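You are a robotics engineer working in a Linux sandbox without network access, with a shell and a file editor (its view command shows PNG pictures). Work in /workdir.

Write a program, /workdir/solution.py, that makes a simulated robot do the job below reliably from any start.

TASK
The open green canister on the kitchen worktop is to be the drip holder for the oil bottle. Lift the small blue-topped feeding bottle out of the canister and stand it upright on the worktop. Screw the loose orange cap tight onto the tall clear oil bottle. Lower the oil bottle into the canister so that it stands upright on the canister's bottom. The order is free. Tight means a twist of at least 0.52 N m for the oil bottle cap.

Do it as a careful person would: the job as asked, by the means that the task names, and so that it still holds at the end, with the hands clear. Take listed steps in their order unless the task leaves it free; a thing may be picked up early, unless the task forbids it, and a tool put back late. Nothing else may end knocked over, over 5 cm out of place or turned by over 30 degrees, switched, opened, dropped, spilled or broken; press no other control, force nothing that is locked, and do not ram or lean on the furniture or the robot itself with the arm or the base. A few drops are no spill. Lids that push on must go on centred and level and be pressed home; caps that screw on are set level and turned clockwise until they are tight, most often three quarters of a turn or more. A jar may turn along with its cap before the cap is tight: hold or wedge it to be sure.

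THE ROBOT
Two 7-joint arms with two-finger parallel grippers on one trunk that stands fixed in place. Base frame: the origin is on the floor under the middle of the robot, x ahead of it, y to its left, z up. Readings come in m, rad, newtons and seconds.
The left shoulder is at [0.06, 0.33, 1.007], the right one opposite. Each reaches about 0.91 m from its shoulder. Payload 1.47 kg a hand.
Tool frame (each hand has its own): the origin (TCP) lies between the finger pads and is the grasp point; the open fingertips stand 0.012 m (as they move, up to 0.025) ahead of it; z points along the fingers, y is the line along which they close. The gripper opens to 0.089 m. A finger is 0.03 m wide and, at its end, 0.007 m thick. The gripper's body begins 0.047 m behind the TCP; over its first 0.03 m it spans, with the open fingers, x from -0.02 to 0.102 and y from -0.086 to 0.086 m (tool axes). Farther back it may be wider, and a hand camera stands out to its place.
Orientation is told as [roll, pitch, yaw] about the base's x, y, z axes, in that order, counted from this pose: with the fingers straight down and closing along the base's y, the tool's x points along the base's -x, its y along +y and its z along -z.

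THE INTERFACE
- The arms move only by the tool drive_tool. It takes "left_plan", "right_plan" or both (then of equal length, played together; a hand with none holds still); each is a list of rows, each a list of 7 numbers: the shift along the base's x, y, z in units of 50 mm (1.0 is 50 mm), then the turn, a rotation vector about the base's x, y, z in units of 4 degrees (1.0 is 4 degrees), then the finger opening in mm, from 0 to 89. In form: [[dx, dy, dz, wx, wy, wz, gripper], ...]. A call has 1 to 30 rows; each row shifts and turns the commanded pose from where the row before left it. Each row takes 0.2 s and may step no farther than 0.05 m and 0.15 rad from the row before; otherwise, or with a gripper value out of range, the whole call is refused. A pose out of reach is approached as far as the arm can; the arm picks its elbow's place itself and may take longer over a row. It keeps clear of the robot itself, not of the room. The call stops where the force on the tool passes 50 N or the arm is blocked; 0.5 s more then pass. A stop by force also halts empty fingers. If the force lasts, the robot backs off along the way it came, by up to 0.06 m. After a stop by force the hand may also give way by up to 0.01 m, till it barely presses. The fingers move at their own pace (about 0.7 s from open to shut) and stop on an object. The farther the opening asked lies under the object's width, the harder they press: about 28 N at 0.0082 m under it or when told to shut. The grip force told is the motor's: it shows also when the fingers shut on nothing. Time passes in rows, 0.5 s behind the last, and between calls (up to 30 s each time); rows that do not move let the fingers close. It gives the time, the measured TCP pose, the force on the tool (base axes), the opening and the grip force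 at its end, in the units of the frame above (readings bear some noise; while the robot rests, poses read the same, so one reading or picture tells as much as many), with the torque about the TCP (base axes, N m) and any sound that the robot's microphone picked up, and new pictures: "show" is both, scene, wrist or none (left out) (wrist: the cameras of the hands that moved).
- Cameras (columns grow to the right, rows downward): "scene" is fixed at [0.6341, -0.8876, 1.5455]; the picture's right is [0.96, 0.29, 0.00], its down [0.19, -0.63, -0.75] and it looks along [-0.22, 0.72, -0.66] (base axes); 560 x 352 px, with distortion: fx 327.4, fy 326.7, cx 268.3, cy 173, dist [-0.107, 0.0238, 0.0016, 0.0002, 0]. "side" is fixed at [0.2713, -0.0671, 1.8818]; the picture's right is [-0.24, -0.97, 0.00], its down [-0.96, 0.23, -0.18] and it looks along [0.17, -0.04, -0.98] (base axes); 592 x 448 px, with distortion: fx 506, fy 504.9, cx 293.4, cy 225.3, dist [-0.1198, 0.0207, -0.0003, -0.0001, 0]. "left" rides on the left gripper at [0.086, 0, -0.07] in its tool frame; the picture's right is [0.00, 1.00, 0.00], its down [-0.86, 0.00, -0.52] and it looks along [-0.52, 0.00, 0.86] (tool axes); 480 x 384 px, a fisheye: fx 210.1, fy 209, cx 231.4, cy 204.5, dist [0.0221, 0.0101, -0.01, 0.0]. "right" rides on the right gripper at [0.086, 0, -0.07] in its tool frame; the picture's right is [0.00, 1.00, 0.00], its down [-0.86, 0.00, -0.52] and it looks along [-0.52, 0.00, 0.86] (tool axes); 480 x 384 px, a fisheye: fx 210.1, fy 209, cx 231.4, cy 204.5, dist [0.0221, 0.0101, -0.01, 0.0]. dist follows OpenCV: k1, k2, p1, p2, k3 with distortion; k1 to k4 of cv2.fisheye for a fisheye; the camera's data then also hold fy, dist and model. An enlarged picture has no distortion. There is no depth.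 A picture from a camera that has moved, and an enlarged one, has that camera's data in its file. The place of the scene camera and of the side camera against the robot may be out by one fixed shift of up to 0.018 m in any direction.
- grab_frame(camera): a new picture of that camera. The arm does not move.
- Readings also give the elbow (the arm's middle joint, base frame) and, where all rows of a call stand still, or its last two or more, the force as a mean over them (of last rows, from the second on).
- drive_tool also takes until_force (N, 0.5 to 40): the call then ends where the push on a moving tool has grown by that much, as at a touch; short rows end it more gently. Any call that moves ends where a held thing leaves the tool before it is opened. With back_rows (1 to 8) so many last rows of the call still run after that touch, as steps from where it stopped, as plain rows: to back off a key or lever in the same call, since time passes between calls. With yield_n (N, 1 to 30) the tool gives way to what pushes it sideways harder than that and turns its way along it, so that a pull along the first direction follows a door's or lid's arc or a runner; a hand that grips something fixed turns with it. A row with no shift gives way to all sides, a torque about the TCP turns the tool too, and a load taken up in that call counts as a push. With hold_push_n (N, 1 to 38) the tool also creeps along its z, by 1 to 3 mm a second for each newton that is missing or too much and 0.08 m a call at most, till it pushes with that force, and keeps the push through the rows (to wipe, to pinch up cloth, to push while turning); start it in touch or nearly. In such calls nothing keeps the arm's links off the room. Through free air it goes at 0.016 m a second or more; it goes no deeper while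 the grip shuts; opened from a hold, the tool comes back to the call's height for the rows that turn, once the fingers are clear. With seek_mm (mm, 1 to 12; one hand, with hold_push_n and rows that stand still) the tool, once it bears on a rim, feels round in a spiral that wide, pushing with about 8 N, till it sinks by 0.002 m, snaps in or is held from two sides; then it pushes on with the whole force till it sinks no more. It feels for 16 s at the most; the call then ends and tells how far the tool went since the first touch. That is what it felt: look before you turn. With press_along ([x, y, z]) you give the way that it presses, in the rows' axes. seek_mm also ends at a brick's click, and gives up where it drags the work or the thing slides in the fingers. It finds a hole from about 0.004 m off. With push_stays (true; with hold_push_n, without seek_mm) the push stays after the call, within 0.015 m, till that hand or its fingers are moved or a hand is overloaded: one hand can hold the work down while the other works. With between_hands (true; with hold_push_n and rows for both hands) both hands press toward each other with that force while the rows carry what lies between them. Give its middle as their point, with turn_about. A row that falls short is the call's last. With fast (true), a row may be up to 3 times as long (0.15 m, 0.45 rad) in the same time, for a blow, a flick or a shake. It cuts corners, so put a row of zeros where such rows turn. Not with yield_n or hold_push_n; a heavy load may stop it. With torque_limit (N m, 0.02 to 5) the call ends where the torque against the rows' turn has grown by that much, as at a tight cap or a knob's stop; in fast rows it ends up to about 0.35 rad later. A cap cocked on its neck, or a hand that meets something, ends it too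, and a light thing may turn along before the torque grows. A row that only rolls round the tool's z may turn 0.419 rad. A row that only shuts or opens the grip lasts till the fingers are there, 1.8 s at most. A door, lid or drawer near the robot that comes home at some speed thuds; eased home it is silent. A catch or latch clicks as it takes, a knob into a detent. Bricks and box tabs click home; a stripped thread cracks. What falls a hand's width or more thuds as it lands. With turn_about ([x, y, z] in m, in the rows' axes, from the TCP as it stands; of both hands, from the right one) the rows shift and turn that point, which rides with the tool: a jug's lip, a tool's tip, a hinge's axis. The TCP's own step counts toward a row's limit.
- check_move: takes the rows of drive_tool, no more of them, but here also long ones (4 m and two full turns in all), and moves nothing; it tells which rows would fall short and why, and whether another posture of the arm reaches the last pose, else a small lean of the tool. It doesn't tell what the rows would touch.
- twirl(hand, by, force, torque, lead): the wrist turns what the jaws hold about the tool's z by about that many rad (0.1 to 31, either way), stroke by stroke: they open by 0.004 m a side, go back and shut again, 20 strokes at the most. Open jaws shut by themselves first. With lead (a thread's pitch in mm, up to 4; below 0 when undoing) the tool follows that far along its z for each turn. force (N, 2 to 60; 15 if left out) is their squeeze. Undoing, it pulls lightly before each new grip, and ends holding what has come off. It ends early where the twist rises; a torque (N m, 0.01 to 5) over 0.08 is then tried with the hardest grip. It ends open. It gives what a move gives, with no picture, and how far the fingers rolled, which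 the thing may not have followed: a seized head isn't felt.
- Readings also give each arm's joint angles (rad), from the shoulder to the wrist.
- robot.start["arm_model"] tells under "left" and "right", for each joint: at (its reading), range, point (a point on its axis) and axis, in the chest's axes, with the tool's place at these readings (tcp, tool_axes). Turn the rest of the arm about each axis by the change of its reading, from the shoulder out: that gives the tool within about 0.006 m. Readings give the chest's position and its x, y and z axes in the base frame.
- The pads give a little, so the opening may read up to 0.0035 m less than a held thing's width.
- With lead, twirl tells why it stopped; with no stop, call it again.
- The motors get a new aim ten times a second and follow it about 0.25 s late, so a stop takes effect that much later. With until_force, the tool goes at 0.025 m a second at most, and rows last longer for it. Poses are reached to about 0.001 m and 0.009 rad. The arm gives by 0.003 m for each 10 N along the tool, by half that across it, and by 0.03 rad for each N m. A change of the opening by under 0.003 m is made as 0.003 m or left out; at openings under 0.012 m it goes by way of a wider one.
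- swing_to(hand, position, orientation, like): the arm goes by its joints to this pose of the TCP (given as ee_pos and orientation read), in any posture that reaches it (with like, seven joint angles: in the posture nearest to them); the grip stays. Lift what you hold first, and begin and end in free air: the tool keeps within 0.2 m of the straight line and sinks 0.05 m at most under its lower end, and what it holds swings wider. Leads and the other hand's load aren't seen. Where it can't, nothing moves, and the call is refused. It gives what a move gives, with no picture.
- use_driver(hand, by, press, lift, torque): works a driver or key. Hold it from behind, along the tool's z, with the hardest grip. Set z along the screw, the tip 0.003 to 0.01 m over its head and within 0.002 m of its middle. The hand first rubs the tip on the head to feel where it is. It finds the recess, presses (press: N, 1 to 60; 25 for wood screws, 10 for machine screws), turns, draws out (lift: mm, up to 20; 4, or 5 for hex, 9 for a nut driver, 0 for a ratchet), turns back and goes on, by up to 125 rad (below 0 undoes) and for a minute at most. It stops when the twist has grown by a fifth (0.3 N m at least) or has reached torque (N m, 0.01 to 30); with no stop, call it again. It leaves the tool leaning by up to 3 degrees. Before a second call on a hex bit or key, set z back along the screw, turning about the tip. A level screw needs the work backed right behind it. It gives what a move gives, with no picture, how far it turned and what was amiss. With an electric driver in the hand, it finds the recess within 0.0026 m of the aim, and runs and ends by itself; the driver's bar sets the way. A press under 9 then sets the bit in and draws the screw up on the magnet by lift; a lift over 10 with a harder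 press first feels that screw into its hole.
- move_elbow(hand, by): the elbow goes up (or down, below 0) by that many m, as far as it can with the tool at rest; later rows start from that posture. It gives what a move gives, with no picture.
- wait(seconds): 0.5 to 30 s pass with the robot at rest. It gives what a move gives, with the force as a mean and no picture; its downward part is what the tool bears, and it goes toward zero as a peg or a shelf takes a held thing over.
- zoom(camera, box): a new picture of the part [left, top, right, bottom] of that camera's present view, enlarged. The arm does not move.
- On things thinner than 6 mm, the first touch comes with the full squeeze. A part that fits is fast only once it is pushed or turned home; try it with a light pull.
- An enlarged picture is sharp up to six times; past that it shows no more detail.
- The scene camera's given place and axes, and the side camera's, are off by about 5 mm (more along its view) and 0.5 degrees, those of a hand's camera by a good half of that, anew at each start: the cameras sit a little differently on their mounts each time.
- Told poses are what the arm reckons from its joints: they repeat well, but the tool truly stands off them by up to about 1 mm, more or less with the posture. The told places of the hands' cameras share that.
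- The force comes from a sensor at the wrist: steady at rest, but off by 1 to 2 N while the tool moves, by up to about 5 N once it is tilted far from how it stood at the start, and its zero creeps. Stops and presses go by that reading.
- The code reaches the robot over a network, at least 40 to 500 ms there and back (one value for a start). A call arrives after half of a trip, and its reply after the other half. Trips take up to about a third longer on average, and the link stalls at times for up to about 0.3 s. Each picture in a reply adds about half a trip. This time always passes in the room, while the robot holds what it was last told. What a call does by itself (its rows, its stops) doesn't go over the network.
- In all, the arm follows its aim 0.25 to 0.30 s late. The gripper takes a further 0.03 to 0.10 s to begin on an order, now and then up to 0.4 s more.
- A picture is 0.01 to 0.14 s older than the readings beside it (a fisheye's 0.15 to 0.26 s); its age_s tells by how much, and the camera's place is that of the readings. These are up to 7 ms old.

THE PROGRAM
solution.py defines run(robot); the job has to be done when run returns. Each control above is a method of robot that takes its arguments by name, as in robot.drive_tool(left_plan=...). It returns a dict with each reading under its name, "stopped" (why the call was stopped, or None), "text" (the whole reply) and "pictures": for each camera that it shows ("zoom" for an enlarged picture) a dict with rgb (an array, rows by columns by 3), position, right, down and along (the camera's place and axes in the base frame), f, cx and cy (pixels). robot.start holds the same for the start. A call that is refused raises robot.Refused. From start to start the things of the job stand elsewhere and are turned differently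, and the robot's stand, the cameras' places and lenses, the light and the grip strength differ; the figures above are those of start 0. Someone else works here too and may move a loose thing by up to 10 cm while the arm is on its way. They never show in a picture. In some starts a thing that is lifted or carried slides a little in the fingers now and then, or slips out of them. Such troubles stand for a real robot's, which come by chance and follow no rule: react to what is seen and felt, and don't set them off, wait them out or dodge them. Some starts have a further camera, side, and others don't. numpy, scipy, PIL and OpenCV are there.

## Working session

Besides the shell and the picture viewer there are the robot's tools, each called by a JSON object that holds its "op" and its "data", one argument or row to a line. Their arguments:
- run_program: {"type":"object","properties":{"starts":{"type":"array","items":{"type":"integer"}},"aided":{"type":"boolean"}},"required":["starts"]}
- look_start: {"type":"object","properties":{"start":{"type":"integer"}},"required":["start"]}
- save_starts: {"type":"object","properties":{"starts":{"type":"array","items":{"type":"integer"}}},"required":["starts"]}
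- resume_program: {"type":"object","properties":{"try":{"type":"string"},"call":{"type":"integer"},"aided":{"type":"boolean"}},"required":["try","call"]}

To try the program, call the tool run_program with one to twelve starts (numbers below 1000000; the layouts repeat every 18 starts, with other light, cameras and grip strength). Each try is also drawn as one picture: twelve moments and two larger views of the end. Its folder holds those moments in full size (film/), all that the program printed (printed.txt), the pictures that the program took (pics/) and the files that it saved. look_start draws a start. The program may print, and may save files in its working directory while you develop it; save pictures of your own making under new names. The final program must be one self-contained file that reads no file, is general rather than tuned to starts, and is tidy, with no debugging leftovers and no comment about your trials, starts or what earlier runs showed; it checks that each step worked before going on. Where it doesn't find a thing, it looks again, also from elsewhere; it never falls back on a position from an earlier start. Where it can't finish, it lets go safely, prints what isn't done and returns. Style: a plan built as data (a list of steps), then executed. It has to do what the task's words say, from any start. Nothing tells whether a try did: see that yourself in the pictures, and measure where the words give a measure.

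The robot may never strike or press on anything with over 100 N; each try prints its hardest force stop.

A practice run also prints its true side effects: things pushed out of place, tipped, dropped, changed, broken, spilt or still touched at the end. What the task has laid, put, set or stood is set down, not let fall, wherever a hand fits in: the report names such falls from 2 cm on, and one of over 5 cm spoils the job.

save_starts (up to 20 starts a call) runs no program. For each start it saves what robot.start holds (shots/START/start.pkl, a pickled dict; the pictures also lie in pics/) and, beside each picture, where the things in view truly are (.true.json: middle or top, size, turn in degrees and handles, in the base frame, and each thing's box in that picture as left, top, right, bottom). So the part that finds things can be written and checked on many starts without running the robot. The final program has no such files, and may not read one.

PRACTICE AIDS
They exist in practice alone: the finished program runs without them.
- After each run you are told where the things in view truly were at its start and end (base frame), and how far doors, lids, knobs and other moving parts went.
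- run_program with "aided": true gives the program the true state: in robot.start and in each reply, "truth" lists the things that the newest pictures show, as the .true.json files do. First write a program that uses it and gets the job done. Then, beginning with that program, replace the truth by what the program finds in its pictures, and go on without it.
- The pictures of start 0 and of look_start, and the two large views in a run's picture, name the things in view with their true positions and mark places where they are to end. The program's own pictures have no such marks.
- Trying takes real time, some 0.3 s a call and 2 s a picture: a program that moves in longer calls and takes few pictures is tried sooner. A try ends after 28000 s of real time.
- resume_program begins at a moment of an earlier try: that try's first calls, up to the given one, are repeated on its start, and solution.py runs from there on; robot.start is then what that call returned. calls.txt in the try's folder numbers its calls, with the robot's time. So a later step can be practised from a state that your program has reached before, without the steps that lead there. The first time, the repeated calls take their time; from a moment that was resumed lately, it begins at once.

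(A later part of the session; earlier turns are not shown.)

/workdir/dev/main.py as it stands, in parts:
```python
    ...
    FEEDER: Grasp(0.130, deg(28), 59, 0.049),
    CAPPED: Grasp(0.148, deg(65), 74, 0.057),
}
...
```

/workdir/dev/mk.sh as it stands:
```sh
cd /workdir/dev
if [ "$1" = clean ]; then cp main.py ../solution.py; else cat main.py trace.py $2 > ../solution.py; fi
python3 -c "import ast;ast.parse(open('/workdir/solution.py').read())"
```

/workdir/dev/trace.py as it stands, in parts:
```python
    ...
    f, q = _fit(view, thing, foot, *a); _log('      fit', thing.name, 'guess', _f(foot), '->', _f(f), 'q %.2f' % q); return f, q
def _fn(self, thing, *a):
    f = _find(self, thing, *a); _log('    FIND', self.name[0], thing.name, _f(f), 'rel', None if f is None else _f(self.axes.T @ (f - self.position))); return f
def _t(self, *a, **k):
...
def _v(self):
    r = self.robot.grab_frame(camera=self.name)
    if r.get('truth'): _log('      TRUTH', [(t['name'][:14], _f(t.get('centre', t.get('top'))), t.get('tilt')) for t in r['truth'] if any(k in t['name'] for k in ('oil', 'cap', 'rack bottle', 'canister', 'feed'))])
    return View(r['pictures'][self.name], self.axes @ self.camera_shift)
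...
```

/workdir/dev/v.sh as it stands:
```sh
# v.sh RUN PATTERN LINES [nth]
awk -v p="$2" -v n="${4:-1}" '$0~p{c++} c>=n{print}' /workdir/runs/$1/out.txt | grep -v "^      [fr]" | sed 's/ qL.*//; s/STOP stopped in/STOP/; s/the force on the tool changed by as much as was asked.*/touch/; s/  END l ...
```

{"op": "run_program", "data": {
  "starts": [8,14,22,24,25,27,35,21,4,23],
  "aided": true
}}

```text
start 8: the program crashed; ended at 10 s after 7 calls; force stops 0; side effects: none; picture: runs/017_start8/film.png
truly, at the start (base frame, m): feeding bottle middle [0.64, -0.04, 0.879], turned -90.0 degrees; terrazzo worktop top [0.56, -0.23, 0.8], turned -90.0 degrees; oil bottle middle [0.49, -0.138, 0.899], turned -41.0 degrees; canister middle [0.64, -0.04, 0.871], turned -90.0 degrees; oil bottle cap middle [0.47, -0.05, 0.81], turned -90.0 degrees
truly, at the end (base frame, m): feeding bottle middle [0.64, -0.04, 0.879], turned -90.0 degrees; terrazzo worktop top [0.56, -0.23, 0.8], turned -90.0 degrees; oil bottle middle [0.49, -0.138, 0.899], turned -41.0 degrees; canister middle [0.64, -0.04, 0.871], turned -90.0 degrees; oil bottle cap middle [0.47, -0.05, 0.81], turned -90.0 degrees; drinking glass middle [0.79, 0.22, 1.291], turned -90.0 degrees; steel fork middle [0.775, 0.0, 0.889], turned -178.0 degrees
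Traceback (most recent call last):
  File "solution.py", line 854, in run
    try: _run(robot)
         ~~~~^^^^^^^
  File "solution.py", line 800, in run
    step.action(job)
    ~~~~~~~~~~~^^^^^
  File "solution.py", line 845, in act
    try: step.action(job)
         ~~~~~~~~~~~^^^^^
  File "solution.py", line 559, in survey
    self.search(thing)
    ~~~~~~~~~~~^^^^^^^
  File "solution.py", line 428, in search
    foot = self.spot(self.right, thing, *area)
  File "solution.py", line 422, in spot
    foot = arm.find(thing, at(middle, self.level), at(spread, 0), least=0.68)
TypeError: _fn() got an unexpected keyword argument 'least'

start 14: the program crashed; ended at 11 s after 7 calls; force stops 0; side effects: none; picture: runs/017_start14/film.png
truly, at the start (base frame, m): feeding bottle middle [0.59, -0.04, 0.879], turned -90.0 degrees; terrazzo worktop top [0.51, -0.23, 0.8], turned -90.0 degrees; oil bottle middle [0.406, -0.132, 0.899], turned -12.0 degrees; canister middle [0.59, -0.04, 0.871], turned -90.0 degrees; oil bottle cap middle [0.42, -0.05, 0.81], turned -90.0 degrees; drinking glass middle [0.74, 0.22, 1.291], turned -90.0 degrees; soup bowl middle [0.78, 0.07, 1.272], turned -90.0 degrees
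truly, at the end (base frame, m): feeding bottle middle [0.59, -0.04, 0.879], turned -90.0 degrees; terrazzo worktop top [0.51, -0.23, 0.8], turned -90.0 degrees; oil bottle middle [0.406, -0.132, 0.899], turned -12.0 degrees; canister middle [0.59, -0.04, 0.871], turned -90.0 degrees; oil bottle cap middle [0.42, -0.05, 0.81], turned -90.0 degrees; drinking glass middle [0.74, 0.22, 1.291], turned -90.0 degrees; steel fork middle [0.725, 0.0, 0.889], turned -178.0 degrees; soup bowl middle [0.78, 0.07, 1.272], turned -90.0 degrees; rice paddle middle [0.76, -0.01, 0.899], turned 0.0 degrees
Traceback (most recent call last):
  File "solution.py", line 854, in run
    try: _run(robot)
         ~~~~^^^^^^^
  File "solution.py", line 800, in run
    step.action(job)
    ~~~~~~~~~~~^^^^^
  File "solution.py", line 845, in act
    try: step.action(job)
         ~~~~~~~~~~~^^^^^
  File "solution.py", line 559, in survey
    self.search(thing)
    ~~~~~~~~~~~^^^^^^^
  File "solution.py", line 428, in search
    foot = self.spot(self.right, thing, *area)
  File "solution.py", line 422, in spot
    foot = arm.find(thing, at(middle, self.level), at(spread, 0), least=0.68)
TypeError: _fn() got an unexpected keyword argument 'least'

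start 22: the program crashed; ended at 10 s after 7 calls; force stops 0; side effects: none; picture: runs/017_start22/film.png
truly, at the start (base frame, m): feeding bottle middle [0.69, -0.04, 0.879], turned -90.0 degrees; terrazzo worktop top [0.61, -0.23, 0.8], turned -90.0 degrees; oil bottle middle [0.612, -0.339, 0.899], turned -167.0 degrees; canister middle [0.69, -0.04, 0.871], turned -90.0 degrees
truly, at the end (base frame, m): feeding bottle middle [0.69, -0.04, 0.879], turned -90.0 degrees; terrazzo worktop top [0.61, -0.23, 0.8], turned -90.0 degrees; oil bottle middle [0.612, -0.339, 0.899], turned -167.0 degrees; canister middle [0.69, -0.04, 0.871], turned -90.0 degrees; oil bottle cap middle [0.52, -0.05, 0.81], turned -90.0 degrees
Traceback (most recent call last):
  File "solution.py", line 854, in run
    try: _run(robot)
         ~~~~^^^^^^^
  File "solution.py", line 800, in run
    step.action(job)
    ~~~~~~~~~~~^^^^^
  File "solution.py", line 845, in act
    try: step.action(job)
         ~~~~~~~~~~~^^^^^
  File "solution.py", line 559, in survey
    self.search(thing)
    ~~~~~~~~~~~^^^^^^^
  File "solution.py", line 428, in search
    foot = self.spot(self.right, thing, *area)
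  File "solution.py", line 422, in spot
    foot = arm.find(thing, at(middle, self.level), at(spread, 0), least=0.68)
TypeError: _fn() got an unexpected keyword argument 'least'

start 24: the program crashed; ended at 10 s after 7 calls; force stops 0; side effects: none; picture: runs/017_start24/film.png
truly, at the start (base frame, m): feeding bottle middle [0.59, -0.04, 0.879], turned -90.0 degrees; terrazzo worktop top [0.51, -0.23, 0.8], turned -90.0 degrees; oil bottle middle [0.366, -0.193, 0.899], turned -139.0 degrees; canister middle [0.59, -0.04, 0.871], turned -90.0 degrees; oil bottle cap middle [0.42, -0.05, 0.81], turned -90.0 degrees; soup bowl middle [0.78, 0.07, 1.272], turned -90.0 degrees; steel fork middle [0.725, 0.0, 0.889], turned -178.0 degrees
truly, at the end (base frame, m): feeding bottle middle [0.59, -0.04, 0.879], turned -90.0 degrees; terrazzo worktop top [0.51, -0.23, 0.8], turned -90.0 degrees; oil bottle middle [0.366, -0.193, 0.899], turned -139.0 degrees; canister middle [0.59, -0.04, 0.871], turned -90.0 degrees; oil bottle cap middle [0.42, -0.05, 0.81], turned -90.0 degrees; steel fork middle [0.725, 0.0, 0.889], turned -178.0 degrees; soup bowl middle [0.78, 0.07, 1.272], turned -90.0 degrees; rice paddle middle [0.76, -0.01, 0.899], turned 0.0 degrees
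Traceback (most recent call last):
  File "solution.py", line 854, in run
    try: _run(robot)
         ~~~~^^^^^^^
  File "solution.py", line 800, in run
    step.action(job)
    ~~~~~~~~~~~^^^^^
  File "solution.py", line 845, in act
    try: step.action(job)
         ~~~~~~~~~~~^^^^^
  File "solution.py", line 559, in survey
    self.search(thing)
    ~~~~~~~~~~~^^^^^^^
  File "solution.py", line 428, in search
    foot = self.spot(self.right, thing, *area)
  File "solution.py", line 422, in spot
    foot = arm.find(thing, at(middle, self.level), at(spread, 0), least=0.68)
TypeError: _fn() got an unexpected keyword argument 'least'

start 25: the program crashed; ended at 13 s after 7 calls; force stops 0; side effects: none; picture: runs/017_start25/film.png
truly, at the start (base frame, m): feeding bottle middle [0.64, -0.04, 0.879], turned -90.0 degrees; terrazzo worktop top [0.56, -0.23, 0.8], turned -90.0 degrees; oil bottle middle [0.474, -0.448, 0.899], turned -104.0 degrees; canister middle [0.64, -0.04, 0.871], turned -90.0 degrees; oil bottle cap middle [0.47, -0.05, 0.81], turned -90.0 degrees
truly, at the end (base frame, m): feeding bottle middle [0.64, -0.04, 0.879], turned -90.0 degrees; terrazzo worktop top [0.56, -0.23, 0.8], turned -90.0 degrees; oil bottle middle [0.474, -0.448, 0.899], turned -104.0 degrees; canister middle [0.64, -0.04, 0.871], turned -90.0 degrees; oil bottle cap middle [0.47, -0.05, 0.81], turned -90.0 degrees
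Traceback (most recent call last):
  File "solution.py", line 854, in run
    try: _run(robot)
         ~~~~^^^^^^^
  File "solution.py", line 800, in run
    step.action(job)
    ~~~~~~~~~~~^^^^^
  File "solution.py", line 845, in act
    try: step.action(job)
         ~~~~~~~~~~~^^^^^
  File "solution.py", line 559, in survey
    self.search(thing)
    ~~~~~~~~~~~^^^^^^^
  File "solution.py", line 428, in search
    foot = self.spot(self.right, thing, *area)
  File "solution.py", line 422, in spot
    foot = arm.find(thing, at(middle, self.level), at(spread, 0), least=0.68)
TypeError: _fn() got an unexpected keyword argument 'least'

start 27: the program crashed; ended at 11 s after 7 calls; force stops 0; side effects: none; picture: runs/017_start27/film.png
truly, at the start (base frame, m): feeding bottle middle [0.69, 0.01, 0.879], turned -90.0 degrees; terrazzo worktop top [0.61, -0.18, 0.8], turned -90.0 degrees; oil bottle middle [0.491, -0.172, 0.899], turned 159.0 degrees; canister middle [0.69, 0.01, 0.871], turned -90.0 degrees
truly, at the end (base frame, m): feeding bottle middle [0.69, 0.01, 0.879], turned -90.0 degrees; terrazzo worktop top [0.61, -0.18, 0.8], turned -90.0 degrees; oil bottle middle [0.491, -0.172, 0.899], turned 159.0 degrees; canister middle [0.69, 0.01, 0.871], turned -90.0 degrees; oil bottle cap middle [0.52, 0.0, 0.81], turned -90.0 degrees
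Traceback (most recent call last):
  File "solution.py", line 854, in run
    try: _run(robot)
         ~~~~^^^^^^^
  File "solution.py", line 800, in run
    step.action(job)
    ~~~~~~~~~~~^^^^^
  File "solution.py", line 845, in act
    try: step.action(job)
         ~~~~~~~~~~~^^^^^
  File "solution.py", line 559, in survey
    self.search(thing)
    ~~~~~~~~~~~^^^^^^^
  File "solution.py", line 428, in search
    foot = self.spot(self.right, thing, *area)
  File "solution.py", line 422, in spot
    foot = arm.find(thing, at(middle, self.level), at(spread, 0), least=0.68)
TypeError: _fn() got an unexpected keyword argument 'least'

start 35: the program crashed; ended at 10 s after 7 calls; force stops 0; side effects: none; picture: runs/017_start35/film.png
truly, at the start (base frame, m): feeding bottle middle [0.59, -0.04, 0.879], turned -90.0 degrees; terrazzo worktop top [0.51, -0.23, 0.8], turned -90.0 degrees; oil bottle middle [0.451, -0.202, 0.899], turned -121.0 degrees; canister middle [0.59, -0.04, 0.871], turned -90.0 degrees; oil bottle cap middle [0.42, -0.05, 0.81], turned -90.0 degrees; drinking glass middle [0.74, 0.22, 1.291], turned -90.0 degrees; steel fork middle [0.725, 0.0, 0.889], turned -178.0 degrees
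truly, at the end (base frame, m): feeding bottle middle [0.59, -0.04, 0.879], turned -90.0 degrees; terrazzo worktop top [0.51, -0.23, 0.8], turned -90.0 degrees; oil bottle middle [0.451, -0.202, 0.899], turned -121.0 degrees; canister middle [0.59, -0.04, 0.871], turned -90.0 degrees; oil bottle cap middle [0.42, -0.05, 0.81], turned -90.0 degrees; steel fork middle [0.725, 0.0, 0.889], turned -178.0 degrees; rice paddle middle [0.76, -0.01, 0.899], turned 0.0 degrees
Traceback (most recent call last):
  File "solution.py", line 854, in run
    try: _run(robot)
         ~~~~^^^^^^^
  File "solution.py", line 800, in run
    step.action(job)
    ~~~~~~~~~~~^^^^^
  File "solution.py", line 845, in act
    try: step.action(job)
         ~~~~~~~~~~~^^^^^
  File "solution.py", line 559, in survey
    self.search(thing)
    ~~~~~~~~~~~^^^^^^^
  File "solution.py", line 428, in search
    foot = self.spot(self.right, thing, *area)
  File "solution.py", line 422, in spot
    foot = arm.find(thing, at(middle, self.level), at(spread, 0), least=0.68)
TypeError: _fn() got an unexpected keyword argument 'least'

start 21: the program crashed; ended at 10 s after 7 calls; force stops 0; side effects: none; picture: runs/017_start21/film.png
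truly, at the start (base frame, m): feeding bottle middle [0.64, -0.04, 0.879], turned -90.0 degrees; terrazzo worktop top [0.56, -0.23, 0.8], turned -90.0 degrees; oil bottle middle [0.606, -0.272, 0.899], turned 152.0 degrees; canister middle [0.64, -0.04, 0.871], turned -90.0 degrees
truly, at the end (base frame, m): feeding bottle middle [0.64, -0.04, 0.879], turned -90.0 degrees; terrazzo worktop top [0.56, -0.23, 0.8], turned -90.0 degrees; oil bottle middle [0.606, -0.272, 0.899], turned 152.0 degrees; canister middle [0.64, -0.04, 0.871], turned -90.0 degrees; oil bottle cap middle [0.47, -0.05, 0.81], turned -90.0 degrees; steel fork middle [0.775, 0.0, 0.889], turned -178.0 degrees; drinking glass middle [0.79, 0.22, 1.291], turned -90.0 degrees
Traceback (most recent call last):
  File "solution.py", line 854, in run
    try: _run(robot)
         ~~~~^^^^^^^
  File "solution.py", line 800, in run
    step.action(job)
    ~~~~~~~~~~~^^^^^
  File "solution.py", line 845, in act
    try: step.action(job)
         ~~~~~~~~~~~^^^^^
  File "solution.py", line 559, in survey
    self.search(thing)
    ~~~~~~~~~~~^^^^^^^
  File "solution.py", line 428, in search
    foot = self.spot(self.right, thing, *area)
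  File "solution.py", line 422, in spot
    foot = arm.find(thing, at(middle, self.level), at(spread, 0), least=0.68)
TypeError: _fn() got an unexpected keyword argument 'least'

start 4: the program crashed; ended at 11 s after 7 calls; force stops 0; side effects: none; picture: runs/017_start4/film.png
truly, at the start (base frame, m): feeding bottle middle [0.69, -0.04, 0.879], turned -90.0 degrees; terrazzo worktop top [0.61, -0.23, 0.8], turned -90.0 degrees; oil bottle middle [0.612, -0.339, 0.899], turned -167.0 degrees; canister middle [0.69, -0.04, 0.871], turned -90.0 degrees
truly, at the end (base frame, m): feeding bottle middle [0.69, -0.04, 0.879], turned -90.0 degrees; terrazzo worktop top [0.61, -0.23, 0.8], turned -90.0 degrees; oil bottle middle [0.612, -0.339, 0.899], turned -167.0 degrees; canister middle [0.69, -0.04, 0.871], turned -90.0 degrees; oil bottle cap middle [0.52, -0.05, 0.81], turned -90.0 degrees
Traceback (most recent call last):
  File "solution.py", line 854, in run
    try: _run(robot)
         ~~~~^^^^^^^
  File "solution.py", line 800, in run
    step.action(job)
    ~~~~~~~~~~~^^^^^
  File "solution.py", line 845, in act
    try: step.action(job)
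         ~~~~~~~~~~~^^^^^
  File "solution.py", line 559, in survey
    self.search(thing)
    ~~~~~~~~~~~^^^^^^^
  File "solution.py", line 428, in search
    foot = self.spot(self.right, thing, *area)
  File "solution.py", line 422, in spot
    foot = arm.find(thing, at(middle, self.level), at(spread, 0), least=0.68)
TypeError: _fn() got an unexpected keyword argument 'least'

start 23: the program crashed; ended at 13 s after 7 calls; force stops 0; side effects: none; picture: runs/017_start23/film.png
truly, at the start (base frame, m): feeding bottle middle [0.64, -0.04, 0.879], turned -90.0 degrees; terrazzo worktop top [0.56, -0.23, 0.8], turned -90.0 degrees; oil bottle middle [0.454, -0.419, 0.899], turned -141.0 degrees; canister middle [0.64, -0.04, 0.871], turned -90.0 degrees; carrier bag middle [0.8, 0.687, 1.063], turned -90.0 degrees; oil bottle cap middle [0.47, -0.05, 0.81], turned -90.0 degrees
truly, at the end (base frame, m): feeding bottle middle [0.64, -0.04, 0.879], turned -90.0 degrees; terrazzo worktop top [0.56, -0.23, 0.8], turned -90.0 degrees; oil bottle middle [0.454, -0.419, 0.899], turned -141.0 degrees; canister middle [0.64, -0.04, 0.871], turned -90.0 degrees; oil bottle cap middle [0.47, -0.05, 0.81], turned -90.0 degrees; drinking glass middle [0.79, 0.22, 1.291], turned -90.0 degrees; steel fork middle [0.775, 0.0, 0.889], turned -178.0 degrees
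Traceback (most recent call last):
  File "solution.py", line 854, in run
    try: _run(robot)
         ~~~~^^^^^^^
  File "solution.py", line 800, in run
    step.action(job)
    ~~~~~~~~~~~^^^^^
  File "solution.py", line 845, in act
    try: step.action(job)
         ~~~~~~~~~~~^^^^^
  File "solution.py", line 559, in survey
    self.search(thing)
    ~~~~~~~~~~~^^^^^^^
  File "solution.py", line 428, in search
    foot = self.spot(self.right, thing, *area)
  File "solution.py", line 422, in spot
    foot = arm.find(thing, at(middle, self.level), at(spread, 0), least=0.68)
TypeError: _fn() got an unexpected keyword argument 'least'
```

```bash
cd /workdir/dev; sed -i 's/def _fn(self, thing, \*a):/def _fn(self, thing, *a, **k):/; s/f = _find(self, thing, \*a);/f = _find(self, thing, *a, **k);/' trace.py; sh mk.sh dev; python3 -m pyflakes main.py 2>/dev/null
```

```text
(no output)
```

{"op": "run_program", "data": {
  "starts": [22],
  "aided": true
}}

```text
start 22: the program ran to its end; ended at 199 s after 165 calls; force stops 0; side effects: none; picture: runs/018_start22/film.png
truly, at the start (base frame, m): feeding bottle middle [0.69, -0.04, 0.879], turned -90.0 degrees; terrazzo worktop top [0.61, -0.23, 0.8], turned -90.0 degrees; oil bottle middle [0.612, -0.339, 0.899], turned -167.0 degrees; canister middle [0.69, -0.04, 0.871], turned -90.0 degrees
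truly, at the end (base frame, m): feeding bottle middle [0.676, -0.355, 0.875], turned -90.0 degrees; terrazzo worktop top [0.61, -0.23, 0.8], turned -90.0 degrees; oil bottle middle [0.7, -0.04, 0.903], turned -152.0 degrees; canister middle [0.695, -0.04, 0.871], turned -93.0 degrees; oil bottle cap middle [0.7, -0.04, 0.996], turned -2.0 degrees
truly, parts that move: rice cooker lever slides from 0 (shut) to 18 (open) mm: -0 at the start, -0 to -0 on the way, -0 at the end
Done.
```

```bash
cd /workdir; awk '/STEP find its neck/{p=1} /STEP screw/{p=0} p' runs/018_start22/out.txt | grep -v "      fit" | sed 's/ qL.*//; s/the force on the tool changed by as much as was asked.*/touch/' | cut -c1-230; awk '/STEP lower it/{p=1} /STEP check/{p=0} p' runs/018_start22/out.txt | sed 's/ qL.*//; s/the force on the tool changed by as much as was asked.*/touch/' | cut -c1-260
```

```text
STEP find its neck
  t45.2 l n12  [491.6, -156.4, 1047.5] att [-78.3, 0.1] F [0.0, 0.2, 0.1] Mz -0.01 w 60.0 j7 -0.40  
      res [-0.4, -0.4, -0.5]
      TRUTH [('feeding bottle', [690.0, -40.0, 879.0], 0), ('oil bottle', [492.0, -158.0, 899.0], 0), ('canister', [690.0, -40.0, 871.0], 0), ('oil bottle cap', [520.0, -50.0, 810.0], 0), ('canister lid', [930.0, -120.0, 805.0], 0
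    FIND l open oil bottle [491.4, -160.3, 798.0] rel [3.2, 0.9, 249.5]
  t48.4 l n10  [492.0, -156.2, 1048.0] att [101.7, 0.1] F [0.1, -0.1, -0.4] Mz 0.00 w 60.0 j7 2.63  
      TRUTH [('feeding bottle', [690.0, -40.0, 879.0], 0), ('oil bottle', [492.0, -158.0, 899.0], 0), ('canister', [690.0, -40.0, 871.0], 0), ('oil bottle cap', [520.0, -50.0, 810.0], 0), ('canister lid', [930.0, -120.0, 805.0], 0
    FIND l open oil bottle [491.3, -156.5, 798.0] rel [-0.7, -0.7, 250.0]
  END level 0.798 {'canister': [691.4, -39.9, 798.0], 'feeding bottle': [692.0, -37.8, 802.0], 'open oil bottle': [491.4, -158.4, 798.0], 'cap': [520.5, -49.9, 798.0]}
STEP pick up the cap
  t50.5 l n4  [520.4, -50.0, 1047.9] att [110.3, -0.1] F [0.1, -0.1, -0.2] Mz 0.00 w 60.0 j7 2.63  
      res [-0.1, -0.1, -0.1]
      TRUTH [('feeding bottle', [690.0, -40.0, 879.0], 0), ('oil bottle', [492.0, -158.0, 899.0], 0), ('canister', [690.0, -40.0, 871.0], 0), ('oil bottle cap', [520.0, -50.0, 810.0], 0), ('canister lid', [930.0, -120.0, 805.0], 0
    FIND l cap [519.4, -49.6, 798.0] rel [1.3, -1.3, 249.9]
  t52.8 l n6  [519.3, -49.1, 882.3] att [110.5, -0.1] F [0.1, 0.0, 0.1] Mz 0.00 w 60.0 j7 2.63  
      res [-0.1, 0.5, -0.7]
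      TRUTH [('feeding bottle', [690.0, -40.0, 879.0], 0), ('oil bottle', [492.0, -158.0, 899.0], 0), ('canister', [690.0, -40.0, 871.0], 0), ('oil bottle cap', [520.0, -50.0, 810.0], 0), ('canister lid', [930.0, -120.0, 805.0], 0
    FIND l cap [520.1, -50.6, 798.0] rel [-1.5, 0.4, 84.3]
  t54.3 l n2  [520.6, -50.3, 882.8] att [110.5, -0.1] F [0.0, 0.0, -0.1] Mz 0.00 w 60.0 j7 2.63  
      res [0.5, 0.3, -0.2]
  t55.6 l n3  [520.4, -51.1, 842.6] att [110.5, 0.2] F [0.0, 0.1, -0.2] Mz 0.00 w 60.0 j7 2.63  
      res [0.3, -0.5, 0.6]
  t59.7 l n27 {'until_force': 4} [520.3, -51.1, 821.1] att [110.5, 0.2] F [0.1, 0.3, 0.8] Mz -0.01 w 60.0 j7 2.63 STOP stopped in row 17 (left hand): touch
  t60.8 l n2  [519.9, -50.0, 826.2] att [110.5, -0.3] F [0.1, 0.2, -0.3] Mz -0.01 w 60.0 j7 2.63  
      res [-0.2, 0.6, -0.4]
  t62.3 l n1  [519.9, -50.1, 826.3] att [110.5, -0.3] F [0.2, 0.2, -0.3] Mz -0.01 w 41.3 j7 2.63  
      TRUTH [('feeding bottle', [690.0, -40.0, 879.0], 0), ('oil bottle', [492.0, -158.0, 899.0], 0), ('canister', [690.0, -40.0, 871.0], 0), ('oil bottle cap', [520.0, -50.0, 810.0], 0), ('canister lid', [930.0, -120.0, 805.0], 0
    FIND l cap [521.0, -51.8, 798.5] rel [-1.9, 0.5, 27.8]
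    SHIFT left [-0.4, -0.8, -1.1]
  END level 0.7996000000000001 {'canister': [691.4, -39.9, 799.6], 'feeding bottle': [692.0, -37.8, 803.6], 'open oil bottle': [491.4, -158.4, 799.6], 'cap': [520.1, -50.6, 799.6]}
STEP set the cap on the neck
  t65.8 l n12  [520.0, -50.6, 1049.5] att [110.5, -0.2] F [0.1, 0.1, -0.1] Mz 0.00 w 41.3 j7 2.62  
      res [0.1, -0.5, -0.1]
  t67.9 l n7  [491.3, -158.4, 1049.4] att [101.4, -0.3] F [0.1, 0.2, -0.2] Mz 0.01 w 41.3 j7 2.63  
      res [-0.1, -0.0, -0.2]
      TRUTH [('feeding bottle', [690.0, -40.0, 879.0], 0), ('oil bottle', [492.0, -158.0, 899.0], 0), ('canister', [690.0, -40.0, 871.0], 0), ('oil bottle cap', [491.0, -158.0, 1033.0], 0), ('canister lid', [930.0, -120.0, 805.0],
    FIND l cap [491.7, -159.5, 1022.4] rel [-1.0, 0.0, 27.0]
  t69.4 l n2  [491.2, -157.0, 1040.2] att [101.4, 0.3] F [-0.2, 0.1, -0.1] Mz 0.01 w 41.3 j7 2.63  
      res [0.2, 0.3, -0.4]
  t70.4 l n2  [491.1, -157.0, 1033.2] att [101.4, 0.3] F [0.2, 0.2, -0.2] Mz 0.00 w 41.3 j7 2.63  
      res [0.1, 0.3, 0.6]
  t74.1 l n16 {'until_force': 4} [491.0, -157.9, 1010.7] att [101.4, -0.3] F [0.0, 0.2, 0.2] Mz 0.00 w 41.3 j7 2.63 STOP stopped in row 15 (left hand): touch
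      TRUTH [('feeding bottle', [690.0, -40.0, 879.0], 0), ('oil bottle', [492.0, -158.0, 899.0], 0), ('canister', [690.0, -40.0, 871.0], 0), ('oil bottle cap', [491.0, -158.0, 995.0], 0), ('canister lid', [930.0, -120.0, 805.0], 
    FIND l cap [491.2, -158.7, 983.7] rel [-0.7, -0.1, 27.0]
  END level 0.7996000000000001 {'canister': [691.4, -39.9, 799.6], 'feeding bottle': [692.0, -37.8, 803.6], 'open oil bottle': [491.4, -158.4, 799.6], 'cap': [491.4, -158.4, 983.7]}
STEP lower it into the canister
  t162.9 l n6  [490.9, 139.6, 1119.6] att [-44.8, 49.8] F [0.7, 0.5, 0.0] Mz -0.09 w 60.5 j7 -0.98  
      res [0.3, 0.4, -0.0]
  t166.1 r n13  [491.8, -159.1, 1119.5] att [78.1, 64.6] F [-0.2, 0.2, -1.4] Mz 0.01 w 55.5 j7 -1.96  
      res [-0.2, 0.5, -0.1]
      TRUTH [('feeding bottle', [676.0, -355.0, 875.0], 0), ('oil bottle', [492.0, -158.0, 1071.0], 0), ('canister', [690.0, -40.0, 871.0], 0), ('oil bottle cap', [492.0, -157.0, 1163.0], 0)]
      fit capped oil bottle guess [492.2, -158.5, 970.7] -> [491.9, -158.8, 970.9] q 0.89
    FIND r capped oil bottle [491.9, -158.8, 970.9] rel [-134.1, 0.5, 64.0]
      TRUTH [('feeding bottle', [676.0, -355.0, 875.0], 0), ('oil bottle', [492.0, -158.0, 1070.0], 0), ('canister', [690.0, -40.0, 871.0], 0), ('oil bottle cap', [492.0, -157.0, 1163.0], 0)]
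      fit canister guess [689.0, -36.2, 809.6] -> [690.6, -39.7, 803.3] q 0.83
    FIND l canister [692.6, -41.6, 799.6] rel [-69.5, -13.5, 413.4]
  t170.0 r n12  [692.1, -41.6, 1118.4] att [77.9, 65.1] F [-0.6, -0.1, -1.4] Mz -0.04 w 55.5 j7 -1.72  
      res [-0.5, -0.0, -1.1]
      TRUTH [('feeding bottle', [676.0, -355.0, 875.0], 0), ('oil bottle', [693.0, -40.0, 1070.0], 1), ('canister', [690.0, -40.0, 871.0], 0), ('oil bottle cap', [692.0, -40.0, 1162.0], 1), ('canister lid', [930.0, -120.0, 805.0], 0)]
      fit canister guess [688.9, -36.3, 807.6] -> [690.5, -40.0, 803.3] q 0.68
    FIND l canister [692.5, -41.8, 799.6] rel [-69.5, -13.3, 413.5]
      TRUTH [('feeding bottle', [676.0, -355.0, 875.0], 0), ('oil bottle', [693.0, -40.0, 1070.0], 1), ('canister', [690.0, -40.0, 871.0], 0), ('oil bottle cap', [692.0, -40.0, 1163.0], 1), ('canister lid', [930.0, -120.0, 805.0], 0)]
      fit capped oil bottle guess [691.4, -40.5, 970.8] -> [691.1, -41.8, 971.6] q 0.88
    FIND r capped oil bottle [691.1, -41.8, 971.6] rel [-133.3, -2.0, 61.5]
  t171.9 r n2  [693.4, -41.6, 1118.6] att [77.9, 64.9] F [0.0, 0.2, -1.6] Mz 0.02 w 55.5 j7 -1.70  
      res [-0.1, 0.0, 0.2]
  t178.6 r n15 {'until_force': 4} [693.7, -41.4, 970.5] att [77.9, 64.9] F [0.1, 0.0, -1.4] Mz 0.05 w 55.5 j7 -1.97  
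  t181.7 r n21 {'until_force': 3} [693.9, -41.4, 951.6] att [77.9, 64.9] F [0.2, 0.2, 0.7] Mz 0.03 w 55.5 j7 -1.99 STOP stopped in row 12 (right hand): touch
      TRUTH [('feeding bottle', [676.0, -355.0, 875.0], 0), ('oil bottle', [695.0, -40.0, 903.0], 0), ('canister', [690.0, -40.0, 871.0], 0), ('oil bottle cap', [694.0, -40.0, 996.0], 0), ('canister lid', [930.0, -120.0, 805.0], 0)]
      fit capped oil bottle guess [693.7, -41.3, 803.4] -> [693.6, -41.6, 803.9] q 0.90
    FIND r capped oil bottle [693.6, -41.6, 803.9] rel [-133.9, -0.0, 62.4]
  t183.2 r n1  [693.8, -41.5, 951.4] att [77.9, 64.9] F [-0.2, 0.2, 0.3] Mz 0.04 w 74.0 j7 -2.00  
  t184.3 r n2  [693.3, -41.5, 987.3] att [77.9, 64.9] F [-0.1, -0.1, 0.4] Mz 0.02 w 74.0 j7 -1.94  
      res [-0.5, 0.0, 0.9]
  t185.9 r n4  [672.2, -139.7, 1027.2] att [78.0, 65.0] F [-0.1, 0.1, 0.2] Mz 0.01 w 74.0 j7 -2.00  
      res [-0.3, -0.4, -0.1]
      TRUTH [('feeding bottle', [676.0, -355.0, 875.0], 0), ('oil bottle', [700.0, -40.0, 903.0], 0), ('canister', [695.0, -40.0, 871.0], 0), ('oil bottle cap', [700.0, -40.0, 996.0], 0), ('canister lid', [930.0, -120.0, 805.0], 0)]
      fit capped oil bottle guess [698.7, -38.4, 804.3] -> [699.0, -40.7, 803.9] q 0.87
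    FIND r capped oil bottle [699.1, -40.5, 803.6] rel [-159.4, 4.3, 187.5]
  t187.4 r n2  [672.6, -139.9, 1067.2] att [78.0, 64.8] F [0.0, -0.1, 0.2] Mz 0.02 w 74.0 j7 -1.91  
      res [0.4, -0.2, 0.0]
  t188.6 r n3  [663.0, -183.8, 1109.8] att [78.2, 65.0] F [-0.3, -0.1, 0.0] Mz 0.00 w 74.0 j7 -1.88  
      res [-0.2, 0.4, 0.2]
  END level 0.7996000000000001 {'canister': [692.5, -41.8, 799.6], 'feeding bottle': [675.4, -355.4, 799.6], 'capped oil bottle': [699.1, -40.5, 803.6]}
```

```bash
cd /workdir/dev; sed -i 's/CAPPED: Grasp(0.148, deg(65), 74, 0.057)/CAPPED: Grasp(0.148, deg(65), 68, 0.057)/' main.py; sed -i "s/if any(k in t\['name'\] for k in ('oil', 'cap', 'rack bottle', 'canister', 'feed'))/if t['name'] in ('oil bottle', 'oil bottle cap', 'canister', 'feeding bottle')/" trace.py; sh mk.sh dev
```

```text
(no output)
```

{"op": "run_program", "data": {
  "starts": [8,14,24,25,27,35,21,23,1,5],
  "aided": true
}}

```text
start 8: the program ran to its end; ended at 188 s after 179 calls; force stops 0; side effects: rack bottle tipped; picture: runs/019_start8/film.png
truly, at the start (base frame, m): feeding bottle middle [0.64, -0.04, 0.879], turned -90.0 degrees; terrazzo worktop top [0.56, -0.23, 0.8], turned -90.0 degrees; oil bottle middle [0.49, -0.138, 0.899], turned -41.0 degrees; canister middle [0.64, -0.04, 0.871], turned -90.0 degrees; oil bottle cap middle [0.47, -0.05, 0.81], turned -90.0 degrees
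truly, at the end (base frame, m): feeding bottle middle [0.632, -0.288, 0.825], turned 6.0 degrees; terrazzo worktop top [0.56, -0.23, 0.8], turned -90.0 degrees; oil bottle middle [0.641, -0.04, 0.903], turned -32.0 degrees; canister middle [0.64, -0.04, 0.871], turned -90.0 degrees; oil bottle cap middle [0.641, -0.04, 0.996], turned 2.0 degrees; drinking glass middle [0.79, 0.22, 1.291], turned -90.0 degrees; steel fork middle [0.775, 0.0, 0.889], turned -161.0 degrees
Setback in 'stand it on the worktop': the feeding bottle has slipped out of the fingers.
Done.

start 14: the program ran to its end; ended at 239 s after 180 calls; force stops 0; side effects: none; picture: runs/019_start14/film.png
truly, at the start (base frame, m): feeding bottle middle [0.59, -0.04, 0.879], turned -90.0 degrees; terrazzo worktop top [0.51, -0.23, 0.8], turned -90.0 degrees; oil bottle middle [0.406, -0.132, 0.899], turned -12.0 degrees; canister middle [0.59, -0.04, 0.871], turned -90.0 degrees; oil bottle cap middle [0.42, -0.05, 0.81], turned -90.0 degrees; drinking glass middle [0.74, 0.22, 1.291], turned -90.0 degrees; soup bowl middle [0.78, 0.07, 1.272], turned -90.0 degrees
truly, at the end (base frame, m): feeding bottle middle [0.574, -0.353, 0.875], turned -90.0 degrees; terrazzo worktop top [0.51, -0.23, 0.8], turned -90.0 degrees; oil bottle middle [0.593, -0.04, 0.903], turned -18.0 degrees; canister middle [0.59, -0.04, 0.871], turned -90.0 degrees; oil bottle cap middle [0.593, -0.04, 0.996], turned 0.0 degrees; drinking glass middle [0.74, 0.22, 1.291], turned -90.0 degrees; soup bowl middle [0.78, 0.07, 1.272], turned -90.0 degrees; steel fork middle [0.725, 0.0, 0.889], turned -161.0 degrees; rice paddle middle [0.76, -0.01, 0.899], turned 0.0 degrees
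Done.

start 24: the program ran to its end; ended at 193 s after 168 calls; force stops 0; side effects: none; picture: runs/019_start24/film.png
truly, at the start (base frame, m): feeding bottle middle [0.59, -0.04, 0.879], turned -90.0 degrees; terrazzo worktop top [0.51, -0.23, 0.8], turned -90.0 degrees; oil bottle middle [0.366, -0.193, 0.899], turned -139.0 degrees; canister middle [0.59, -0.04, 0.871], turned -90.0 degrees; oil bottle cap middle [0.42, -0.05, 0.81], turned -90.0 degrees; soup bowl middle [0.78, 0.07, 1.272], turned -90.0 degrees; steel fork middle [0.725, 0.0, 0.889], turned -178.0 degrees
truly, at the end (base frame, m): feeding bottle middle [0.566, -0.364, 0.875], turned -91.0 degrees; terrazzo worktop top [0.51, -0.23, 0.8], turned -90.0 degrees; oil bottle middle [0.594, -0.047, 0.903], turned -145.0 degrees; canister middle [0.59, -0.04, 0.871], turned -90.0 degrees; oil bottle cap middle [0.594, -0.047, 0.996], turned -2.0 degrees; steel fork middle [0.725, 0.0, 0.889], turned -161.0 degrees; soup bowl middle [0.78, 0.07, 1.272], turned -90.0 degrees; rice paddle middle [0.76, -0.01, 0.899], turned 0.0 degrees
Done.

start 25: the program ran to its end; ended at 240 s after 166 calls; force stops 0; side effects: none; picture: runs/019_start25/film.png
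truly, at the start (base frame, m): feeding bottle middle [0.64, -0.04, 0.879], turned -90.0 degrees; terrazzo worktop top [0.56, -0.23, 0.8], turned -90.0 degrees; oil bottle middle [0.474, -0.448, 0.899], turned -104.0 degrees; canister middle [0.64, -0.04, 0.871], turned -90.0 degrees; oil bottle cap middle [0.47, -0.05, 0.81], turned -90.0 degrees
truly, at the end (base frame, m): feeding bottle middle [0.624, -0.357, 0.875], turned -90.0 degrees; terrazzo worktop top [0.56, -0.23, 0.8], turned -90.0 degrees; oil bottle middle [0.642, -0.044, 0.903], turned -102.0 degrees; canister middle [0.64, -0.04, 0.871], turned -90.0 degrees; oil bottle cap middle [0.642, -0.044, 0.996], turned -2.0 degrees; drinking glass middle [0.79, 0.22, 1.291], turned -90.0 degrees
truly, parts that move: rice cooker lever slides from 0 (shut) to 18 (open) mm: -0 at the start, -0 to -0 on the way, -0 at the end; rice cooker lid turns from 0 (shut) to 88 (open) degrees: -0 at the start, -0 to -0 on the way, -0 at the end
Done.

start 27: the program ran to its end; ended at 225 s after 167 calls; force stops 0; side effects: none; picture: runs/019_start27/film.png
truly, at the start (base frame, m): feeding bottle middle [0.69, 0.01, 0.879], turned -90.0 degrees; terrazzo worktop top [0.61, -0.18, 0.8], turned -90.0 degrees; oil bottle middle [0.491, -0.172, 0.899], turned 159.0 degrees; canister middle [0.69, 0.01, 0.871], turned -90.0 degrees
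truly, at the end (base frame, m): feeding bottle middle [0.678, -0.305, 0.875], turned -90.0 degrees; terrazzo worktop top [0.61, -0.18, 0.8], turned -90.0 degrees; oil bottle middle [0.694, 0.011, 0.903], turned 161.0 degrees; canister middle [0.69, 0.01, 0.871], turned -90.0 degrees; oil bottle cap middle [0.694, 0.011, 0.996], turned -2.0 degrees
Done.

start 35: the program ran to its end; ended at 188 s after 165 calls; force stops 0; side effects: none; picture: runs/019_start35/film.png
truly, at the start (base frame, m): feeding bottle middle [0.59, -0.04, 0.879], turned -90.0 degrees; terrazzo worktop top [0.51, -0.23, 0.8], turned -90.0 degrees; oil bottle middle [0.451, -0.202, 0.899], turned -121.0 degrees; canister middle [0.59, -0.04, 0.871], turned -90.0 degrees; oil bottle cap middle [0.42, -0.05, 0.81], turned -90.0 degrees; drinking glass middle [0.74, 0.22, 1.291], turned -90.0 degrees; steel fork middle [0.725, 0.0, 0.889], turned -178.0 degrees
truly, at the end (base frame, m): feeding bottle middle [0.571, -0.364, 0.875], turned -90.0 degrees; terrazzo worktop top [0.51, -0.23, 0.8], turned -90.0 degrees; oil bottle middle [0.595, -0.041, 0.903], turned -121.0 degrees; canister middle [0.591, -0.04, 0.871], turned -91.0 degrees; oil bottle cap middle [0.595, -0.041, 0.996], turned 1.0 degrees; steel fork middle [0.725, 0.0, 0.889], turned -161.0 degrees; rice paddle middle [0.76, -0.01, 0.899], turned 0.0 degrees
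Done.

start 21: the program ran to its end; ended at 202 s after 169 calls; force stops 0; side effects: none; picture: runs/019_start21/film.png
truly, at the start (base frame, m): feeding bottle middle [0.64, -0.04, 0.879], turned -90.0 degrees; terrazzo worktop top [0.56, -0.23, 0.8], turned -90.0 degrees; oil bottle middle [0.606, -0.272, 0.899], turned 152.0 degrees; canister middle [0.64, -0.04, 0.871], turned -90.0 degrees
truly, at the end (base frame, m): feeding bottle middle [0.628, -0.359, 0.875], turned -90.0 degrees; terrazzo worktop top [0.56, -0.23, 0.8], turned -90.0 degrees; oil bottle middle [0.641, -0.042, 0.903], turned 168.0 degrees; canister middle [0.64, -0.04, 0.871], turned -90.0 degrees; oil bottle cap middle [0.641, -0.042, 0.996], turned -3.0 degrees; steel fork middle [0.775, 0.0, 0.889], turned -161.0 degrees; drinking glass middle [0.79, 0.22, 1.291], turned -90.0 degrees
Done.

start 23: the program ran to its end; ended at 216 s after 167 calls; force stops 0; side effects: none; picture: runs/019_start23/film.png
truly, at the start (base frame, m): feeding bottle middle [0.64, -0.04, 0.879], turned -90.0 degrees; terrazzo worktop top [0.56, -0.23, 0.8], turned -90.0 degrees; oil bottle middle [0.454, -0.419, 0.899], turned -141.0 degrees; canister middle [0.64, -0.04, 0.871], turned -90.0 degrees; carrier bag middle [0.8, 0.687, 1.063], turned -90.0 degrees; oil bottle cap middle [0.47, -0.05, 0.81], turned -90.0 degrees
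truly, at the end (base frame, m): feeding bottle middle [0.631, -0.355, 0.875], turned -90.0 degrees; terrazzo worktop top [0.56, -0.23, 0.8], turned -90.0 degrees; oil bottle middle [0.642, -0.038, 0.903], turned -141.0 degrees; canister middle [0.64, -0.04, 0.871], turned -90.0 degrees; oil bottle cap middle [0.642, -0.038, 0.996], turned -1.0 degrees; steel fork middle [0.775, 0.0, 0.889], turned -161.0 degrees; drinking glass middle [0.79, 0.22, 1.291], turned -90.0 degrees
truly, parts that move: rice cooker lever slides from 0 (shut) to 18 (open) mm: -0 at the start, -0 to -0 on the way, -0 at the end; back burner knob turns from 0 (shut) to 160 (open) degrees: 0 at the start, 0 to 0 on the way, 0 at the end
Done.

start 1: the program ran to its end; ended at 184 s after 175 calls; force stops 0; side effects: rack bottle tipped; picture: runs/019_start1/film.png
truly, at the start (base frame, m): feeding bottle middle [0.69, 0.01, 0.879], turned -90.0 degrees; terrazzo worktop top [0.61, -0.18, 0.8], turned -90.0 degrees; oil bottle middle [0.701, -0.141, 0.899], turned 121.0 degrees; canister middle [0.69, 0.01, 0.871], turned -90.0 degrees
truly, at the end (base frame, m): feeding bottle middle [0.514, -0.279, 0.825], turned -144.0 degrees; terrazzo worktop top [0.61, -0.18, 0.8], turned -90.0 degrees; oil bottle middle [0.695, 0.009, 0.903], turned 151.0 degrees; canister middle [0.69, 0.01, 0.871], turned -90.0 degrees; oil bottle cap middle [0.695, 0.009, 0.996], turned -1.0 degrees
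Setback in 'stand it on the worktop': the right hand was stopped on its way.
While letting go: the feeding bottle has slipped out of the fingers.
Done.

start 5: the program ran to its end; ended at 222 s after 167 calls; force stops 0; side effects: none; picture: runs/019_start5/film.png
truly, at the start (base frame, m): feeding bottle middle [0.64, -0.04, 0.879], turned -90.0 degrees; terrazzo worktop top [0.56, -0.23, 0.8], turned -90.0 degrees; oil bottle middle [0.454, -0.419, 0.899], turned -141.0 degrees; canister middle [0.64, -0.04, 0.871], turned -90.0 degrees; oil bottle cap middle [0.47, -0.05, 0.81], turned -90.0 degrees
truly, at the end (base frame, m): feeding bottle middle [0.628, -0.361, 0.875], turned -90.0 degrees; terrazzo worktop top [0.56, -0.23, 0.8], turned -90.0 degrees; oil bottle middle [0.642, -0.044, 0.903], turned -141.0 degrees; canister middle [0.64, -0.04, 0.871], turned -90.0 degrees; oil bottle cap middle [0.642, -0.044, 0.996], turned -3.0 degrees
truly, parts that move: rice cooker lever slides from 0 (shut) to 18 (open) mm: -0 at the start, -0 to -0 on the way, -0 at the end
Done.
```

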